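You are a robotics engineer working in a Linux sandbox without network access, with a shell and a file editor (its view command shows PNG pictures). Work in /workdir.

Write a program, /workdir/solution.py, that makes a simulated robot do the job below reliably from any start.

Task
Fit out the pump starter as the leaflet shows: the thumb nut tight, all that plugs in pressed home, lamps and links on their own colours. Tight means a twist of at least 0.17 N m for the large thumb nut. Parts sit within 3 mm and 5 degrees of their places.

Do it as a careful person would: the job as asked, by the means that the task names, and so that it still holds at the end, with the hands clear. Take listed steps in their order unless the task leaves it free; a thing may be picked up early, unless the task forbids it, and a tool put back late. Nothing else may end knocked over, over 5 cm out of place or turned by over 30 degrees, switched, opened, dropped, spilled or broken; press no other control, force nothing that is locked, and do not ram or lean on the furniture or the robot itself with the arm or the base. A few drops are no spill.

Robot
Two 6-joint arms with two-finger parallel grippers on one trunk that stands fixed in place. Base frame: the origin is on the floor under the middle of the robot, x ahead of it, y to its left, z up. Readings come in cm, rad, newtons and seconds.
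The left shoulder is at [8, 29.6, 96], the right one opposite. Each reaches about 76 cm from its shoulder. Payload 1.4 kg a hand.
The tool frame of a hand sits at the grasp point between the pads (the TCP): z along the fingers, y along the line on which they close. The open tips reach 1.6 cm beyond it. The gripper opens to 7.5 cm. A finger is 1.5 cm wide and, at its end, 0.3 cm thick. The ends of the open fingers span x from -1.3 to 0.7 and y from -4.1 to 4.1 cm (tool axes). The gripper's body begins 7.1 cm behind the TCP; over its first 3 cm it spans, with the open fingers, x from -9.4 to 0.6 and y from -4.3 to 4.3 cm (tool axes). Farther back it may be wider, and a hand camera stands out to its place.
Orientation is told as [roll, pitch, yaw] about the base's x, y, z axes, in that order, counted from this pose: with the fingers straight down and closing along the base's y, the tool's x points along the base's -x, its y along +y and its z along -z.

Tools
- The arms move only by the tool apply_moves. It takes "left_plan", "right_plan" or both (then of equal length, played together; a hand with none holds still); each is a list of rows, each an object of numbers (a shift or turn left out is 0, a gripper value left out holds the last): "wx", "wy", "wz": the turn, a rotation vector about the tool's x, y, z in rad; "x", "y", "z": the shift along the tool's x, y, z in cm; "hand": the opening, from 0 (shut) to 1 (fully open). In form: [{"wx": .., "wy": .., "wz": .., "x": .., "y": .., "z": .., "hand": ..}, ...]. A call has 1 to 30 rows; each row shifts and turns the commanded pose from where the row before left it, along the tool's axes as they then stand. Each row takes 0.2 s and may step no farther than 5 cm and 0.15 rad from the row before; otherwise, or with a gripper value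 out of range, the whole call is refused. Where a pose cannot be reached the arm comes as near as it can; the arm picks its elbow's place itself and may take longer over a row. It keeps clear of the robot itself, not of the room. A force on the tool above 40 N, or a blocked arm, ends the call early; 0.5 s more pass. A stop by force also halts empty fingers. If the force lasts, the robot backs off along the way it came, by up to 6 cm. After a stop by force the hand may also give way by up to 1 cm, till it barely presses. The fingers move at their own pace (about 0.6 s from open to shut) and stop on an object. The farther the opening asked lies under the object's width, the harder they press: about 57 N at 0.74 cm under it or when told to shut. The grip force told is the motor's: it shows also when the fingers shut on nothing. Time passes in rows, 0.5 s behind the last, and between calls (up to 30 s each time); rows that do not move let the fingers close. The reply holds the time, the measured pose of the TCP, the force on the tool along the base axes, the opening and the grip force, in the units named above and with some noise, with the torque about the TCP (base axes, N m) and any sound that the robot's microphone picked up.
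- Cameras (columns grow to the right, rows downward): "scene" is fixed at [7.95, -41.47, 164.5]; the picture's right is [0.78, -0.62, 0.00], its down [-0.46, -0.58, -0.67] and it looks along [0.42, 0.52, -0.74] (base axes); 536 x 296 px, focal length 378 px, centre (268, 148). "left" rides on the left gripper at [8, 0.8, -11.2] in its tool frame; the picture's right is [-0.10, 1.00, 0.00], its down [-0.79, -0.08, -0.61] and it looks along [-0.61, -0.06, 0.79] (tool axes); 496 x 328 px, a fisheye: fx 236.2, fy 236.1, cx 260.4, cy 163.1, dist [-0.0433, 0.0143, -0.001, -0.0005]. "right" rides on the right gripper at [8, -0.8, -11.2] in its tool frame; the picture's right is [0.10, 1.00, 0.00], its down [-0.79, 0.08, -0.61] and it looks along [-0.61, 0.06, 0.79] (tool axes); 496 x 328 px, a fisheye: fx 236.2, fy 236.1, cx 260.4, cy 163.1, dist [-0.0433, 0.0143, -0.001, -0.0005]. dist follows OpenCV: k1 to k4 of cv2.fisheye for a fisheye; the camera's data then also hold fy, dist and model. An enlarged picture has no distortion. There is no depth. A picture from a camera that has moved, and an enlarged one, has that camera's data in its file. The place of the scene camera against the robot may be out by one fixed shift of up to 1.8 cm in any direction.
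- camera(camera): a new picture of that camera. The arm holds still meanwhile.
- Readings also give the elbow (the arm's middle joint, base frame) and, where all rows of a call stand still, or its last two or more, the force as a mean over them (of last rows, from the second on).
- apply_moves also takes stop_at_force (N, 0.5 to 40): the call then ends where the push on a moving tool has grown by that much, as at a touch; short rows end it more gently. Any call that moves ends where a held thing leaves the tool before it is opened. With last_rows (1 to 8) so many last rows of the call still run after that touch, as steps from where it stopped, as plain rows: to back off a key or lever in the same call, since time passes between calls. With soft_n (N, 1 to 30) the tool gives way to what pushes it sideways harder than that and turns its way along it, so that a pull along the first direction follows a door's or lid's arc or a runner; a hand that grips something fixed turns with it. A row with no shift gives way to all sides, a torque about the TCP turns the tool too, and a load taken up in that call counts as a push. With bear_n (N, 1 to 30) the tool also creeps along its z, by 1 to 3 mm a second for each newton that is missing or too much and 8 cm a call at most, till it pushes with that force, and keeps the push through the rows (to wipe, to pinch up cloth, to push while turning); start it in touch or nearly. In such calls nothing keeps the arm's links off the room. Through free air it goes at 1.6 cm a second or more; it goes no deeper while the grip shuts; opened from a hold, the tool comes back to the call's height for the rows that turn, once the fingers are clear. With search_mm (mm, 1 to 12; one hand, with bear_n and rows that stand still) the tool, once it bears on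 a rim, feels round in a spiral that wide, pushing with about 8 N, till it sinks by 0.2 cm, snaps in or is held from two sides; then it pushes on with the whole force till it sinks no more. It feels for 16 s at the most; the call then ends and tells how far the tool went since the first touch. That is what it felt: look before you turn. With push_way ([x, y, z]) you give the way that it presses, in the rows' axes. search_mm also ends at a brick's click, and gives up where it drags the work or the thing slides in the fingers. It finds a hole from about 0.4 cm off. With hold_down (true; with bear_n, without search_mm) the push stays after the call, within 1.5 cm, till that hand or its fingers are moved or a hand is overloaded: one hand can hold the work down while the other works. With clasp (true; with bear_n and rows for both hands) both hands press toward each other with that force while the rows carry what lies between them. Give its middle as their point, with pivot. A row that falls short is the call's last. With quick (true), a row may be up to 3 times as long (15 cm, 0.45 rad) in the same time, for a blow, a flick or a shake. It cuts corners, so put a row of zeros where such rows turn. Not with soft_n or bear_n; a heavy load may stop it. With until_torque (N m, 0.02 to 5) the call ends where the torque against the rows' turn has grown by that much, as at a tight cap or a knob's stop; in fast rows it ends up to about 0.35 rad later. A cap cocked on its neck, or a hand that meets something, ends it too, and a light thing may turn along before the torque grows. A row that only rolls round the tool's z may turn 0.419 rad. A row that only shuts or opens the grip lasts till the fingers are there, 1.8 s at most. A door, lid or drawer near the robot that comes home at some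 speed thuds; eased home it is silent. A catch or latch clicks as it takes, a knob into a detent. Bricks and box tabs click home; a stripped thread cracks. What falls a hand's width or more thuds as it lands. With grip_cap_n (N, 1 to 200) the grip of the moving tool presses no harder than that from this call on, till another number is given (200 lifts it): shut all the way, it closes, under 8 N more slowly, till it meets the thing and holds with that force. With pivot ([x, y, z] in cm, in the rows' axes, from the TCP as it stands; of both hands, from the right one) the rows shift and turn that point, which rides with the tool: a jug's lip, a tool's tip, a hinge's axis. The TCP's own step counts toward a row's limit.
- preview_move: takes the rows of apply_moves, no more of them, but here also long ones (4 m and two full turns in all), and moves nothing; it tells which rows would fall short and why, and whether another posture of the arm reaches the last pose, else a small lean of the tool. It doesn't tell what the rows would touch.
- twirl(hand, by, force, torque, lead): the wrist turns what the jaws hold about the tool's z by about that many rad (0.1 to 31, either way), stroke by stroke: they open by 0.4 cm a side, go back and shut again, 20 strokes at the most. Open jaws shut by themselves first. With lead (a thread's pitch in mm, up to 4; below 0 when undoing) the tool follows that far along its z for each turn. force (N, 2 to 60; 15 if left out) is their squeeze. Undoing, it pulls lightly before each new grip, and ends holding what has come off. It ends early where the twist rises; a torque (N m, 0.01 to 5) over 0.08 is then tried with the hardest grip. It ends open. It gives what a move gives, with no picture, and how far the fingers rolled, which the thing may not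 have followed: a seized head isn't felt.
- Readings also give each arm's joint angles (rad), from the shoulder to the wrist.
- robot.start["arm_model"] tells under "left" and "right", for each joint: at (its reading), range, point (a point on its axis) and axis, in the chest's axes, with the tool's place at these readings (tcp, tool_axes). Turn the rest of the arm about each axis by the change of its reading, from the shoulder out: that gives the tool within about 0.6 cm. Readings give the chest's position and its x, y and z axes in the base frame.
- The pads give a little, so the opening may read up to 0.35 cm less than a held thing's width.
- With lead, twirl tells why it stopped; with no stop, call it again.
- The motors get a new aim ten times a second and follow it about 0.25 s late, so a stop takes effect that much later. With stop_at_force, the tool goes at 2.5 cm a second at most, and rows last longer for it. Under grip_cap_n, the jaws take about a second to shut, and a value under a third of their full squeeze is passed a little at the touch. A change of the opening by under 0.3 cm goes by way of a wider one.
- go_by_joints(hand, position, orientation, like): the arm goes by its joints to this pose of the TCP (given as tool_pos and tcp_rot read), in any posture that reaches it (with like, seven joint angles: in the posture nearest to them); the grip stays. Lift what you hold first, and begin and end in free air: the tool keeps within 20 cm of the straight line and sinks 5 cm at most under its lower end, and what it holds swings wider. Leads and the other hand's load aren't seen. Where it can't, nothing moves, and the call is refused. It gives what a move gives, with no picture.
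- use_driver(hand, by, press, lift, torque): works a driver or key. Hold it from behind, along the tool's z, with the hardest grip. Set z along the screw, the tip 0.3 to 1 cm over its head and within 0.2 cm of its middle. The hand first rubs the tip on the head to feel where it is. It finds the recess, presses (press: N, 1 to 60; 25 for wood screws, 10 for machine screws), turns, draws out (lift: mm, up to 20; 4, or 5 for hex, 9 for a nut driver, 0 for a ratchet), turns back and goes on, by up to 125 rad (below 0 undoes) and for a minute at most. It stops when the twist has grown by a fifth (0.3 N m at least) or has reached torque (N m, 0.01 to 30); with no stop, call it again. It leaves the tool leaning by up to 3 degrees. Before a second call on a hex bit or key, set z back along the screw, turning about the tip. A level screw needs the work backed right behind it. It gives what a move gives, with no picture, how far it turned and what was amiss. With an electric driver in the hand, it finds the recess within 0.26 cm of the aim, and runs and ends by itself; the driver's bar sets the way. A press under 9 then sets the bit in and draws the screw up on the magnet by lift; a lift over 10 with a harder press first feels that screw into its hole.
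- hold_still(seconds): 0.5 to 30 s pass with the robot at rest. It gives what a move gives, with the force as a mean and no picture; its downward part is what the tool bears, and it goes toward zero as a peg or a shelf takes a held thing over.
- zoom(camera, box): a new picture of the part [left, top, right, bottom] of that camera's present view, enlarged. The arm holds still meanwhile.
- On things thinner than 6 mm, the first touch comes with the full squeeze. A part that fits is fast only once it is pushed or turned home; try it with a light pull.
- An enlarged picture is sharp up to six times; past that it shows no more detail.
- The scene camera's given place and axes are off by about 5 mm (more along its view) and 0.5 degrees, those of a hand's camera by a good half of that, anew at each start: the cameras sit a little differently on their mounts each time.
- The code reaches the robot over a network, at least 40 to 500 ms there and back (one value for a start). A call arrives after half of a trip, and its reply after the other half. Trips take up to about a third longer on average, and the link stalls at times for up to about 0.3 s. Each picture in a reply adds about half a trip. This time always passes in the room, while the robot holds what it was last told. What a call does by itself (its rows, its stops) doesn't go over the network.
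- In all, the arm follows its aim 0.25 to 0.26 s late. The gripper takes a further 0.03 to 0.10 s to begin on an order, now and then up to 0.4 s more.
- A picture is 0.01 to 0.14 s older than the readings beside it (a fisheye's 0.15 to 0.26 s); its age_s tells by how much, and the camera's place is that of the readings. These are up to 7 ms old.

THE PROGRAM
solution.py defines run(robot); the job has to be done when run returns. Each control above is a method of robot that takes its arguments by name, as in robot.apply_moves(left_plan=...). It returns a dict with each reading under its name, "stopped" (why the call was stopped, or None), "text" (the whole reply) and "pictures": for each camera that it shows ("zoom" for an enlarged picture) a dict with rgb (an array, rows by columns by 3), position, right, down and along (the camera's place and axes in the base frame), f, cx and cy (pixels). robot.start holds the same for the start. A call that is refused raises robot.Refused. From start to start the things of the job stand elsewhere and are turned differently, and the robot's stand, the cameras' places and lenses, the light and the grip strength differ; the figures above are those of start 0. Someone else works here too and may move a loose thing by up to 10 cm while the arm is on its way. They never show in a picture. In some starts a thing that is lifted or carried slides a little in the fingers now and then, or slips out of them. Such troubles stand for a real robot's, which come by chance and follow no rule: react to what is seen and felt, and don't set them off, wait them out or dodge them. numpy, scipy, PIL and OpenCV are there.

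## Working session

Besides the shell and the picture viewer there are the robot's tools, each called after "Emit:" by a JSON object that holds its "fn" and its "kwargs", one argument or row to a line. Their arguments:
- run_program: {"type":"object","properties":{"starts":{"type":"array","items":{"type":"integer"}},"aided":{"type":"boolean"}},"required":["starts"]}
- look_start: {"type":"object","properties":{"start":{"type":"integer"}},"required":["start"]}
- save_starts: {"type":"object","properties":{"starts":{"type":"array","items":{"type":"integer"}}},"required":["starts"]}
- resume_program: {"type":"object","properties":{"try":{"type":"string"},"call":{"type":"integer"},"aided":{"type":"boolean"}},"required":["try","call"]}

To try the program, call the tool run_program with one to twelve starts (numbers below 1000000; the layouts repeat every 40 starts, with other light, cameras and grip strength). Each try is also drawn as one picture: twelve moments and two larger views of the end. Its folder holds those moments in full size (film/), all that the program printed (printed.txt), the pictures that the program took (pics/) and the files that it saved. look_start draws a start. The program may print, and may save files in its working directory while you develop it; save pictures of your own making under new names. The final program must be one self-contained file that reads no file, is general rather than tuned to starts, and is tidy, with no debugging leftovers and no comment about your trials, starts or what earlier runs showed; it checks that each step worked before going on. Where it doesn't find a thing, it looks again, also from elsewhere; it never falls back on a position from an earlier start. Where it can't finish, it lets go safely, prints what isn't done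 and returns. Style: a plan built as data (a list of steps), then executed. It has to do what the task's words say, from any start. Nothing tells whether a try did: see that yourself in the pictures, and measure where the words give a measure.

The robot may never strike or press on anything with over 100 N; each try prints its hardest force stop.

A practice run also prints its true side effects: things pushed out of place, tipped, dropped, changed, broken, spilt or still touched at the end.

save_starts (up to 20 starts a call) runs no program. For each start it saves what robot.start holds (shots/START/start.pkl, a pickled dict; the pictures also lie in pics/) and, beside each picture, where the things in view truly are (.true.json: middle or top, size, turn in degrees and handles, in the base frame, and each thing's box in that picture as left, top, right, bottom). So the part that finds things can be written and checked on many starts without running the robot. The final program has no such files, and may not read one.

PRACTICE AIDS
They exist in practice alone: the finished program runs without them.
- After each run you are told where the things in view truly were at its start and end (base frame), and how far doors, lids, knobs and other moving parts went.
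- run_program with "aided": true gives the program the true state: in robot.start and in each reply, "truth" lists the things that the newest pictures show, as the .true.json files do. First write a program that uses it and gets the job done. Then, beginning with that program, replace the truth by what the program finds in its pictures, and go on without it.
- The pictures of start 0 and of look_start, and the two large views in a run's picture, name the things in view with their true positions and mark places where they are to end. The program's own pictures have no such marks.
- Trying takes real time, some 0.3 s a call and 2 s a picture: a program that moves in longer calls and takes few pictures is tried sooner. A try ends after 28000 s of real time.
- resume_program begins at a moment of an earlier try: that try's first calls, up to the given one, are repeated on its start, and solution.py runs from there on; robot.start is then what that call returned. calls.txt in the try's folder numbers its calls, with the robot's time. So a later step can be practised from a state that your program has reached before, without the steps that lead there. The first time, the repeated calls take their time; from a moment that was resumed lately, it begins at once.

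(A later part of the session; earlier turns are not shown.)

Emit:
{"fn": "run_program", "kwargs": {
  "starts": [320,321,322,323,324,325,326,327]
}}

```text
start 320: the program ran to its end; ended at 1863 s after 1450 calls; force stops 0; side effects: none; picture: runs/035_start320/film.png
truly, at the start (base frame, cm): start capacitor middle [71.5, 37.8, 77.6], turned -73.0 degrees; run capacitor middle [67.0, 30.7, 77.6], turned -89.0 degrees; capacitor strap middle [65.2, -18.4, 76.0], turned -92.0 degrees; fuse carrier middle [55.1, 30.7, 76.5], turned -71.0 degrees; plug-in relay middle [47.7, 28.2, 76.7], turned -71.0 degrees; fuse carrier middle [56.9, 25.3, 76.5], turned -71.0 degrees; plug-in relay middle [49.5, 22.9, 76.7], turned -71.0 degrees; red pilot lamp middle [47.6, -13.3, 76.3], turned -119.0 degrees; red link plug middle [40.2, -14.4, 76.2], turned -119.0 degrees; yellow pilot lamp middle [45.5, -17.1, 76.3], turned -119.0 degrees; yellow link plug middle [44.6, -6.3, 76.2], turned -119.0 degrees; green pilot lamp middle [49.7, -9.4, 76.3], turned -119.0 degrees; blue link plug middle [42.4, -10.4, 76.2], turned -119.0 degrees; large thumb nut middle [63.4, -10.1, 74.7], turned -114.0 degrees; brown mailer left front ear middle [41.8, -39.5, 74.1], turned to -0.0 degrees (shut 90.0, open 0.0); brown mailer front wall middle [41.7, -51.0, 74.1], turned to 0.0 degrees (shut 90.0, open 0.0)
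truly, at the end (base frame, cm): start capacitor middle [65.1, 15.8, 78.8], turned -141.0 degrees; run capacitor middle [65.1, 9.4, 78.8], turned -129.0 degrees; capacitor strap middle [65.1, 12.6, 82.1], turned -88.0 degrees; fuse carrier middle [64.3, -0.5, 77.5], turned -90.0 degrees; plug-in relay middle [58.9, 16.4, 77.7], turned -90.0 degrees; fuse carrier middle [64.3, 3.8, 77.5], turned -90.0 degrees; plug-in relay middle [58.8, 11.2, 77.8], turned -90.0 degrees; red pilot lamp middle [58.3, 6.4, 77.3], turned -90.0 degrees; red link plug middle [54.6, 14.2, 77.1], turned -90.0 degrees; yellow pilot lamp middle [58.3, 2.5, 77.3], turned -89.0 degrees; yellow link plug middle [54.6, 9.0, 77.2], turned -90.0 degrees; green pilot lamp middle [58.3, -1.4, 77.3], turned -90.0 degrees; blue link plug middle [54.6, 3.8, 77.2], turned -90.0 degrees; large thumb nut middle [65.1, 12.6, 83.1], turned -143.0 degrees; brown mailer left front ear middle [41.8, -39.5, 74.1], turned to -0.0 degrees (shut 90.0, open 0.0); brown mailer left inner wall middle [50.5, -31.6, 74.1], turned to 0.0 degrees (shut 90.0, open 0.0)
truly, parts that move: brown mailer left front ear turns from 90 (shut) to 0 (open) degrees: -0 at the start, -0 to -0 on the way, -0 at the end; brown mailer front wall turns from 90 (shut) to 0 (open) degrees: 0 at the start, 0 to 0 on the way, 0 at the end; brown mailer left inner wall turns from 90 (shut) to 0 (open) degrees: 0 at the start, 0 to 0 on the way, 0 at the end

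start 321: the program ran to its end; ended at 1624 s after 1313 calls; force stops 0; side effects: none; picture: runs/035_start321/film.png
truly, at the start (base frame, cm): start capacitor middle [59.9, 27.9, 77.6], turned -93.0 degrees; run capacitor middle [69.0, 26.8, 77.6], turned -87.0 degrees; capacitor strap middle [69.1, -15.7, 76.0], turned -108.0 degrees; fuse carrier middle [50.1, 34.4, 76.5], turned -86.0 degrees; plug-in relay middle [42.4, 33.8, 76.7], turned -86.0 degrees; fuse carrier middle [50.5, 28.8, 76.5], turned -86.0 degrees; plug-in relay middle [42.8, 28.2, 76.7], turned -86.0 degrees; red pilot lamp middle [47.1, -10.0, 76.3], turned -77.0 degrees; red link plug middle [42.3, -15.8, 76.2], turned -77.0 degrees; yellow pilot lamp middle [48.1, -14.3, 76.3], turned -77.0 degrees; yellow link plug middle [40.3, -6.8, 76.2], turned -77.0 degrees; green pilot lamp middle [46.2, -5.7, 76.3], turned -77.0 degrees; blue link plug middle [41.3, -11.3, 76.2], turned -77.0 degrees; large thumb nut middle [60.7, -16.1, 74.7], turned -85.0 degrees; brown mailer left front ear middle [41.8, -39.5, 74.1], turned to -0.0 degrees (shut 90.0, open 0.0); brown mailer front wall middle [41.7, -51.0, 74.1], turned to 0.0 degrees (shut 90.0, open 0.0)
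truly, at the end (base frame, cm): start capacitor middle [65.0, 15.8, 78.8], turned -157.0 degrees; run capacitor middle [65.1, 9.4, 78.8], turned -107.0 degrees; capacitor strap middle [65.1, 12.6, 82.1], turned -88.0 degrees; fuse carrier middle [64.3, -0.6, 77.5], turned -90.0 degrees; plug-in relay middle [58.9, 16.4, 77.7], turned -90.0 degrees; fuse carrier middle [64.3, 3.8, 77.5], turned -90.0 degrees; plug-in relay middle [58.9, 11.2, 77.7], turned -90.0 degrees; red pilot lamp middle [58.3, 6.4, 77.3], turned -41.0 degrees; red link plug middle [54.6, 14.2, 77.2], turned -90.0 degrees; yellow pilot lamp middle [58.3, 2.5, 77.3], turned -99.0 degrees; yellow link plug middle [54.6, 9.0, 77.2], turned -90.0 degrees; green pilot lamp middle [58.3, -1.4, 77.3], turned -99.0 degrees; blue link plug middle [54.6, 3.8, 77.2], turned -90.0 degrees; large thumb nut middle [65.1, 12.6, 83.1], turned -80.0 degrees; brown mailer left front ear middle [41.8, -39.5, 74.1], turned to -0.0 degrees (shut 90.0, open 0.0); brown mailer left inner wall middle [50.5, -31.6, 74.1], turned to 0.0 degrees (shut 90.0, open 0.0)
truly, parts that move: brown mailer left front ear turns from 90 (shut) to 0 (open) degrees: -0 at the start, -0 to -0 on the way, -0 at the end; brown mailer front wall turns from 90 (shut) to 0 (open) degrees: 0 at the start, 0 to 0 on the way, 0 at the end; brown mailer left inner wall turns from 90 (shut) to 0 (open) degrees: 0 at the start, 0 to 0 on the way, 0 at the end

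start 322: the program ran to its end; ended at 2302 s after 1340 calls; force stops 0; side effects: none; picture: runs/035_start322/film.png
truly, at the start (base frame, cm): start capacitor middle [58.1, 38.5, 77.6], turned -73.0 degrees; run capacitor middle [65.7, 31.8, 77.6], turned -104.0 degrees; capacitor strap middle [66.7, -9.9, 76.0], turned -115.0 degrees; fuse carrier middle [50.7, 29.8, 76.5], turned -55.0 degrees; plug-in relay middle [44.3, 25.4, 76.7], turned -55.0 degrees; fuse carrier middle [53.9, 25.2, 76.5], turned -55.0 degrees; plug-in relay middle [47.5, 20.8, 76.7], turned -55.0 degrees; red pilot lamp middle [52.7, -15.4, 76.3], turned -86.0 degrees; red link plug middle [47.1, -20.4, 76.2], turned -86.0 degrees; yellow pilot lamp middle [53.1, -19.8, 76.3], turned -86.0 degrees; yellow link plug middle [46.4, -11.3, 76.2], turned -86.0 degrees; green pilot lamp middle [52.4, -11.0, 76.3], turned -86.0 degrees; blue link plug middle [46.8, -15.9, 76.2], turned -86.0 degrees; large thumb nut middle [59.3, -8.6, 74.7], turned -105.0 degrees; brown mailer left front ear middle [41.8, -39.5, 74.1], turned to -0.0 degrees (shut 90.0, open 0.0); brown mailer front wall middle [41.7, -51.0, 74.1], turned to 0.0 degrees (shut 90.0, open 0.0)
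truly, at the end (base frame, cm): start capacitor middle [65.1, 15.8, 78.8], turned -150.0 degrees; run capacitor middle [65.1, 9.4, 78.8], turned -148.0 degrees; capacitor strap middle [65.1, 12.6, 82.1], turned -90.0 degrees; fuse carrier middle [64.3, -0.6, 77.5], turned -90.0 degrees; plug-in relay middle [58.9, 16.4, 77.7], turned -90.0 degrees; fuse carrier middle [64.3, 3.9, 77.5], turned -90.0 degrees; plug-in relay middle [58.8, 11.2, 77.7], turned -90.0 degrees; red pilot lamp middle [58.3, 6.4, 77.3], turned -50.0 degrees; red link plug middle [54.6, 14.2, 77.2], turned -90.0 degrees; yellow pilot lamp middle [58.3, 2.5, 77.3], turned -50.0 degrees; yellow link plug middle [54.6, 9.0, 77.2], turned -90.0 degrees; green pilot lamp middle [58.3, -1.4, 77.3], turned -80.0 degrees; blue link plug middle [54.6, 3.8, 77.2], turned -90.0 degrees; large thumb nut middle [65.1, 12.6, 83.1], turned -100.0 degrees; brown mailer left front ear middle [41.8, -39.5, 74.1], turned to -0.0 degrees (shut 90.0, open 0.0); fuse block middle [49.4, 25.4, 74.7], turned -55.0 degrees
truly, parts that move: brown mailer left front ear turns from 90 (shut) to 0 (open) degrees: -0 at the start, -0 to -0 on the way, -0 at the end; brown mailer front wall turns from 90 (shut) to 0 (open) degrees: 0 at the start, 0 to 0 on the way, 0 at the end; brown mailer left inner wall turns from 90 (shut) to 0 (open) degrees: 0 at the start, 0 to 0 on the way, 0 at the end

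start 323: the program ran to its end; ended at 2252 s after 1320 calls; force stops 0; side effects: none; picture: runs/035_start323/film.png
truly, at the start (base frame, cm): start capacitor middle [74.2, 30.3, 77.6], turned -57.0 degrees; run capacitor middle [64.5, 24.3, 77.6], turned -66.0 degrees; fuse carrier middle [49.0, 33.3, 76.5], turned -104.0 degrees; plug-in relay middle [41.4, 35.2, 76.7], turned -104.0 degrees; fuse carrier middle [47.6, 27.8, 76.5], turned -104.0 degrees; plug-in relay middle [40.0, 29.8, 76.7], turned -104.0 degrees; red pilot lamp middle [51.0, -11.2, 76.3], turned -95.0 degrees; red link plug middle [44.7, -15.3, 76.2], turned -95.0 degrees; yellow pilot lamp middle [50.6, -15.6, 76.3], turned -95.0 degrees; yellow link plug middle [45.5, -6.1, 76.2], turned -95.0 degrees; green pilot lamp middle [51.4, -6.8, 76.3], turned -95.0 degrees; blue link plug middle [45.1, -10.7, 76.2], turned -95.0 degrees; large thumb nut middle [57.9, -14.5, 74.7], turned -52.0 degrees; brown mailer left front ear middle [41.8, -39.5, 74.1], turned to -0.0 degrees (shut 90.0, open 0.0); brown mailer front wall middle [41.7, -51.0, 74.1], turned to 0.0 degrees (shut 90.0, open 0.0); fuse block middle [44.8, 31.4, 74.7], turned -104.0 degrees
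truly, at the end (base frame, cm): start capacitor middle [65.0, 15.8, 78.8], turned -115.0 degrees; run capacitor middle [65.1, 9.4, 78.8], turned -160.0 degrees; capacitor strap middle [65.1, 12.6, 82.1], turned -88.0 degrees; fuse carrier middle [64.3, -0.5, 77.6], turned -90.0 degrees; plug-in relay middle [58.9, 16.4, 77.7], turned -90.0 degrees; fuse carrier middle [64.2, 3.8, 77.5], turned -90.0 degrees; plug-in relay middle [58.8, 11.2, 77.7], turned -90.0 degrees; red pilot lamp middle [58.3, 6.4, 77.3], turned -60.0 degrees; red link plug middle [54.6, 14.2, 77.2], turned -90.0 degrees; yellow pilot lamp middle [58.3, 2.5, 77.3], turned -129.0 degrees; yellow link plug middle [54.6, 9.0, 77.2], turned -90.0 degrees; green pilot lamp middle [58.3, -1.4, 77.3], turned -90.0 degrees; blue link plug middle [54.6, 3.8, 77.2], turned -90.0 degrees; large thumb nut middle [65.1, 12.6, 83.1], turned -80.0 degrees; brown mailer left front ear middle [41.8, -39.5, 74.1], turned to -0.0 degrees (shut 90.0, open 0.0); fuse block middle [44.8, 31.4, 74.7], turned -104.0 degrees
truly, parts that move: brown mailer left front ear turns from 90 (shut) to 0 (open) degrees: -0 at the start, -0 to -0 on the way, -0 at the end; brown mailer front wall turns from 90 (shut) to 0 (open) degrees: 0 at the start, 0 to 0 on the way, 0 at the end; brown mailer left inner wall turns from 90 (shut) to 0 (open) degrees: 0 at the start, 0 to 0 on the way, 0 at the end; brown mailer left wall top turns from 90 (shut) to 0 (open) degrees: 0 at the start, 0 to 0 on the way, 0 at the end

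start 324: the program ran to its end; ended at 1584 s after 1283 calls; force stops 0; side effects: none; picture: runs/035_start324/film.png
truly, at the start (base frame, cm): start capacitor middle [51.2, 32.7, 77.6], turned -108.0 degrees; run capacitor middle [64.8, 25.5, 77.6], turned -60.0 degrees; capacitor strap middle [66.4, -15.5, 76.0], turned -107.0 degrees; fuse carrier middle [47.3, 23.7, 76.5], turned -80.0 degrees; plug-in relay middle [39.6, 22.3, 76.7], turned -80.0 degrees; fuse carrier middle [48.3, 18.2, 76.5], turned -80.0 degrees; plug-in relay middle [40.6, 16.8, 76.7], turned -80.0 degrees; red pilot lamp middle [47.2, -1.8, 76.3], turned -65.0 degrees; red link plug middle [43.7, -8.5, 76.2], turned -65.0 degrees; yellow pilot lamp middle [49.1, -5.8, 76.3], turned -65.0 degrees; yellow link plug middle [39.8, -0.2, 76.2], turned -65.0 degrees; green pilot lamp middle [45.3, 2.2, 76.3], turned -65.0 degrees; blue link plug middle [41.8, -4.4, 76.2], turned -65.0 degrees; large thumb nut middle [59.2, -5.5, 74.7], turned -124.0 degrees; brown mailer left front ear middle [41.8, -39.5, 74.1], turned to -0.0 degrees (shut 90.0, open 0.0); fuse block middle [44.2, 20.3, 74.7], turned -80.0 degrees
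truly, at the end (base frame, cm): start capacitor middle [65.1, 15.8, 78.8], turned -130.0 degrees; run capacitor middle [65.1, 9.4, 78.8], turned -96.0 degrees; capacitor strap middle [65.1, 12.6, 82.1], turned -88.0 degrees; fuse carrier middle [64.3, -0.6, 77.5], turned -90.0 degrees; plug-in relay middle [58.9, 16.4, 77.7], turned -90.0 degrees; fuse carrier middle [64.2, 3.8, 77.5], turned -90.0 degrees; plug-in relay middle [58.9, 11.2, 77.7], turned -90.0 degrees; red pilot lamp middle [58.3, 6.4, 77.3], turned -41.0 degrees; red link plug middle [54.6, 14.2, 77.2], turned -90.0 degrees; yellow pilot lamp middle [58.3, 2.5, 77.3], turned -50.0 degrees; yellow link plug middle [54.6, 9.0, 77.2], turned -90.0 degrees; green pilot lamp middle [58.3, -1.4, 77.3], turned -81.0 degrees; blue link plug middle [54.6, 3.8, 77.2], turned -90.0 degrees; large thumb nut middle [65.1, 12.6, 83.1], turned -120.0 degrees; brown mailer left front ear middle [41.8, -39.5, 74.1], turned to -0.0 degrees (shut 90.0, open 0.0); fuse block middle [44.3, 20.3, 74.7], turned -80.0 degrees
truly, parts that move: brown mailer left front ear turns from 90 (shut) to 0 (open) degrees: -0 at the start, -0 to -0 on the way, -0 at the end; brown mailer left inner wall turns from 90 (shut) to 0 (open) degrees: 0 at the start, 0 to 0 on the way, 0 at the end

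start 325: the program ran to its end; ended at 2064 s after 1326 calls; force stops 0; side effects: none; picture: runs/035_start325/film.png
truly, at the start (base frame, cm): start capacitor middle [63.1, 36.0, 77.6], turned -94.0 degrees; run capacitor middle [65.1, 25.6, 77.6], turned -96.0 degrees; capacitor strap middle [67.4, -13.7, 76.0], turned -98.0 degrees; fuse carrier middle [52.1, 34.3, 76.5], turned -63.0 degrees; plug-in relay middle [45.1, 30.7, 76.7], turned -63.0 degrees; fuse carrier middle [54.6, 29.3, 76.5], turned -63.0 degrees; plug-in relay middle [47.7, 25.7, 76.7], turned -63.0 degrees; red pilot lamp middle [47.2, -9.3, 76.3], turned -80.0 degrees; red link plug middle [42.1, -14.9, 76.2], turned -80.0 degrees; yellow pilot lamp middle [48.0, -13.6, 76.3], turned -80.0 degrees; yellow link plug middle [40.5, -5.8, 76.2], turned -80.0 degrees; green pilot lamp middle [46.4, -5.0, 76.3], turned -80.0 degrees; blue link plug middle [41.3, -10.4, 76.2], turned -80.0 degrees; large thumb nut middle [55.1, -14.0, 74.7], turned -91.0 degrees; brown mailer left front ear middle [41.8, -39.5, 74.1], turned to -0.0 degrees (shut 90.0, open 0.0); brown mailer front wall middle [41.7, -51.0, 74.1], turned to 0.0 degrees (shut 90.0, open 0.0)
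truly, at the end (base frame, cm): start capacitor middle [65.1, 15.8, 78.8], turned -145.0 degrees; run capacitor middle [65.1, 9.4, 78.8], turned 177.0 degrees; capacitor strap middle [65.1, 12.6, 82.1], turned -89.0 degrees; fuse carrier middle [64.3, -0.6, 77.5], turned -90.0 degrees; plug-in relay middle [58.9, 16.4, 77.7], turned -90.0 degrees; fuse carrier middle [64.3, 3.8, 77.5], turned -90.0 degrees; plug-in relay middle [58.8, 11.2, 77.7], turned -90.0 degrees; red pilot lamp middle [58.3, 6.4, 77.3], turned -51.0 degrees; red link plug middle [54.6, 14.2, 77.2], turned -90.0 degrees; yellow pilot lamp middle [58.3, 2.5, 77.3], turned -63.0 degrees; yellow link plug middle [54.6, 9.0, 77.2], turned -90.0 degrees; green pilot lamp middle [58.3, -1.4, 77.3], turned -112.0 degrees; blue link plug middle [54.6, 3.8, 77.2], turned -90.0 degrees; large thumb nut middle [65.1, 12.6, 83.1], turned -59.0 degrees; brown mailer left front ear middle [41.8, -39.5, 74.1], turned to -0.0 degrees (shut 90.0, open 0.0); brown mailer left inner wall middle [50.5, -31.6, 74.1], turned to 0.0 degrees (shut 90.0, open 0.0)
truly, parts that move: brown mailer left front ear turns from 90 (shut) to 0 (open) degrees: -0 at the start, -0 to -0 on the way, -0 at the end; brown mailer front wall turns from 90 (shut) to 0 (open) degrees: 0 at the start, 0 to 0 on the way, 0 at the end; brown mailer left inner wall turns from 90 (shut) to 0 (open) degrees: 0 at the start, 0 to 0 on the way, 0 at the end

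start 326: the program ran to its end; ended at 2094 s after 1456 calls; force stops 0; side effects: none; picture: runs/035_start326/film.png
truly, at the start (base frame, cm): start capacitor middle [68.2, 38.2, 77.6], turned -56.0 degrees; run capacitor middle [61.7, 26.5, 77.6], turned -71.0 degrees; capacitor strap middle [66.4, -18.0, 76.0], turned -112.0 degrees; fuse carrier middle [49.8, 24.5, 76.5], turned -109.0 degrees; plug-in relay middle [42.5, 27.1, 76.7], turned -109.0 degrees; fuse carrier middle [48.0, 19.2, 76.5], turned -109.0 degrees; plug-in relay middle [40.6, 21.8, 76.7], turned -109.0 degrees; red pilot lamp middle [44.9, -13.7, 76.3], turned -90.0 degrees; red link plug middle [38.9, -18.3, 76.2], turned -90.0 degrees; yellow pilot lamp middle [44.9, -18.1, 76.3], turned -90.0 degrees; yellow link plug middle [38.9, -9.1, 76.2], turned -90.0 degrees; green pilot lamp middle [44.9, -9.3, 76.3], turned -90.0 degrees; blue link plug middle [38.9, -13.7, 76.2], turned -90.0 degrees; large thumb nut middle [66.8, -8.9, 74.7], turned -54.0 degrees; brown mailer left front ear middle [41.8, -39.5, 74.1], turned to -0.0 degrees (shut 90.0, open 0.0); brown mailer front wall middle [41.7, -51.0, 74.1], turned to 0.0 degrees (shut 90.0, open 0.0)
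truly, at the end (base frame, cm): start capacitor middle [65.1, 15.8, 78.8], turned -127.0 degrees; run capacitor middle [65.1, 9.4, 78.8], turned -98.0 degrees; capacitor strap middle [65.1, 12.6, 82.1], turned -88.0 degrees; fuse carrier middle [64.3, -0.6, 77.5], turned -90.0 degrees; plug-in relay middle [58.9, 16.4, 77.7], turned -90.0 degrees; fuse carrier middle [64.3, 3.8, 77.5], turned -90.0 degrees; plug-in relay middle [58.9, 11.2, 77.7], turned -90.0 degrees; red pilot lamp middle [58.4, 6.4, 77.3], turned -59.0 degrees; red link plug middle [54.6, 14.2, 77.2], turned -90.0 degrees; yellow pilot lamp middle [58.3, 2.5, 77.3], turned -139.0 degrees; yellow link plug middle [54.6, 9.0, 77.2], turned -90.0 degrees; green pilot lamp middle [58.3, -1.4, 77.3], turned -135.0 degrees; blue link plug middle [54.6, 3.8, 77.2], turned -90.0 degrees; large thumb nut middle [65.1, 12.6, 83.1], turned -73.0 degrees; fuse block middle [45.5, 23.1, 74.7], turned -109.0 degrees; brown mailer left front ear middle [41.8, -39.5, 74.1], turned to -0.0 degrees (shut 90.0, open 0.0)
truly, parts that move: brown mailer left front ear turns from 90 (shut) to 0 (open) degrees: -0 at the start, -0 to -0 on the way, -0 at the end; brown mailer front wall turns from 90 (shut) to 0 (open) degrees: 0 at the start, 0 to 0 on the way, 0 at the end; brown mailer left inner wall turns from 90 (shut) to 0 (open) degrees: 0 at the start, 0 to 0 on the way, 0 at the end
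thumb nut: the fingers do not get round it

start 327: the program ran to its end; ended at 1818 s after 1318 calls; force stops 0; side effects: none; picture: runs/035_start327/film.png
truly, at the start (base frame, cm): start capacitor middle [64.1, 33.6, 77.6], turned -103.0 degrees; run capacitor middle [62.0, 22.5, 77.6], turned -64.0 degrees; capacitor strap middle [70.0, -17.3, 76.0], turned -77.0 degrees; fuse carrier middle [52.1, 28.7, 76.5], turned -117.0 degrees; plug-in relay middle [45.1, 32.2, 76.7], turned -117.0 degrees; fuse carrier middle [49.6, 23.7, 76.5], turned -117.0 degrees; plug-in relay middle [42.6, 27.2, 76.7], turned -117.0 degrees; red pilot lamp middle [51.7, -15.4, 76.3], turned -95.0 degrees; red link plug middle [45.3, -19.5, 76.2], turned -95.0 degrees; yellow pilot lamp middle [51.3, -19.8, 76.3], turned -95.0 degrees; yellow link plug middle [46.1, -10.4, 76.2], turned -95.0 degrees; green pilot lamp middle [52.0, -11.1, 76.3], turned -95.0 degrees; blue link plug middle [45.7, -14.9, 76.2], turned -95.0 degrees; large thumb nut middle [66.8, -6.7, 74.7], turned -70.0 degrees; fuse block middle [47.6, 27.8, 74.7], turned -117.0 degrees; lamp block middle [48.7, -15.2, 74.7], turned -95.0 degrees
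truly, at the end (base frame, cm): start capacitor middle [65.0, 15.8, 78.8], turned -159.0 degrees; run capacitor middle [65.1, 9.4, 78.8], turned -86.0 degrees; capacitor strap middle [65.1, 12.6, 82.1], turned -88.0 degrees; fuse carrier middle [64.3, -0.6, 77.5], turned -90.0 degrees; plug-in relay middle [58.9, 16.4, 77.7], turned -90.0 degrees; fuse carrier middle [64.3, 3.8, 77.5], turned -90.0 degrees; plug-in relay middle [58.8, 11.2, 77.8], turned -90.0 degrees; red pilot lamp middle [58.3, 6.4, 77.3], turned -124.0 degrees; red link plug middle [54.6, 14.2, 77.2], turned -90.0 degrees; yellow pilot lamp middle [58.4, 2.5, 77.3], turned -124.0 degrees; yellow link plug middle [54.6, 9.0, 77.2], turned -90.0 degrees; green pilot lamp middle [58.3, -1.4, 77.3], turned -90.0 degrees; blue link plug middle [54.6, 3.8, 77.2], turned -90.0 degrees; large thumb nut middle [65.1, 12.6, 83.1], turned -23.0 degrees; brown mailer left front ear middle [41.8, -39.5, 74.1], turned to -0.0 degrees (shut 90.0, open 0.0); fuse block middle [47.7, 27.8, 74.7], turned -116.0 degrees
truly, parts that move: brown mailer left front ear turns from 90 (shut) to 0 (open) degrees: -0 at the start, -0 to -0 on the way, -0 at the end; brown mailer left inner wall turns from 90 (shut) to 0 (open) degrees: 0 at the start, 0 to 0 on the way, 0 at the end
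```

```bash
cd /workdir && cat > summ.py <<'EOF'
import sys,re,glob,pickle
run=int(sys.argv[1])
for d in sorted(glob.glob(f'runs/{run:03d}_start*')):
    L=open(d+'/lines.txt').read().split('\n')
    snaps=sum('SAID' in l and 'snap' in l for l in L)
    st=[l for l in L if '] stroke ' in l]
    tw=re.findall(r'-?\d+\.\d+',st[-1].split('[',2)[2].replace('np.float64','')) if st else None
    tr=[re.sub(r' \d+s\]',']',l).replace('TROUBLE ','') for l in L if 'TROUBLE' in l]
    other=sorted({m for l in L if 'SAID' in l for m in re.findall(r'thud|crack|click|scrap\w*|knock',l)})
    stops=[l[:90] for l in L if 'STOPPED' in l and 'blocked;' not in l]
    print(d[-3:],'done',sum('CHECK done' in l for l in L),'snaps',snaps,'strokes',len(st),'twist',tw,'misses',sum('] at ' in l for l in L)-14,'regrips',sum('regripped' in l for l in L),other,tr,stops[:3],L[-2][:14])
EOF
python summ.py 35; W=170 ./L 35 326 . | grep -B14 -A12 TROUBLE | head -50
```

```text
320 done 16 snaps 10 strokes 24 twist ['0.11', '0.39', '0.34'] misses 4 regrips 0 [] [] [] [1449 1690s] p
321 done 16 snaps 10 strokes 24 twist ['0.11', '0.35', '0.55'] misses 0 regrips 0 [] [] [] [1312 1513s] p
322 done 16 snaps 10 strokes 25 twist ['0.5', '0.39', '0.58'] misses 2 regrips 0 [] [] [] [1339 1888s] p
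323 done 16 snaps 10 strokes 25 twist ['0.34', '0.33', '0.64'] misses 0 regrips 0 [] [] [] [1319 1874s] p
324 done 16 snaps 10 strokes 25 twist ['0.59', '0.52', '0.56'] misses 0 regrips 0 [] [] [] [1282 1497s] p
325 done 16 snaps 10 strokes 25 twist ['0.55', '0.38', '0.46'] misses 5 regrips 0 [] [] [] [1325 1775s] p
326 done 16 snaps 10 strokes 25 twist ['0.56', '0.74', '0.44'] misses 2 regrips 0 [] ['[563] thumb nut the fingers do not get round it'] [] [1455 1788s] p
327 done 16 snaps 10 strokes 25 twist ['0.52', '0.4', '0.43'] misses 2 regrips 0 [] [] [] [1317 1632s] p
[518] CHECK threaded 518
[518] strokes left 10 [-1.032 . 1.773 . 2.182 .]
[519] path left 1 .28
[524] track left board .76 426 [.092 -.247 -.136 .005 -.01 .014]
[524] measure thumb nut .93 56 False [.008 -.032 -.087 -.013 .024 -.001]
[524] confirm thumb nut .933 [.007 -.032 .548 . . .348]
[529] stroke 0 2.31 15.9 [.03, .1, .06]
[537] stroke 1 2.34 15.9 [.08, .1, .09]
[544] stroke 2 2.31 15.9 [.09, .08, .11]
[551] track left board .8 448 [-.08 -.026 -.004 .001 .001 -.003]
[551] measure thumb nut .92 54 False [-.011 -.014 -.075 -.006 .02 -.002]
[551] confirm thumb nut .915 [-.011 -.014 .472 . . -.002]
[555] stroke 3 2.32 17.2 [.07, .11, .05]
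[563] 
[563] TROUBLE thumb nut the fingers do not get round it
[563] CHECK trouble 563
[566] strokes left 10 [-1.142 . 1.582 . 2.007 .]
[567] path left 1 .17
[573] track left board .81 271 [-.213 .119 -.026 .003 -.009 -.028]
[573] measure thumb nut .96 55 False [-.014 .006 .01 .017 -.032 -.]
[573] confirm thumb nut .965 [-.014 .006 .482 . . -.]
[578] stroke 0 2.31 16.0 [.11, .06, .05]
[585] stroke 1 2.31 16.7 [.08, .1, .03]
[593] stroke 2 2.28 16.6 [.08, .1, .07]
[598] track left board .83 276 [-.264 .024 .108 -.008 .017 -.023]
[598] measure thumb nut .93 54 False [-.004 .004 -.053 .012 -.026 -.001]
[598] confirm thumb nut .931 [-.004 .004 .43 . . -.001]
```

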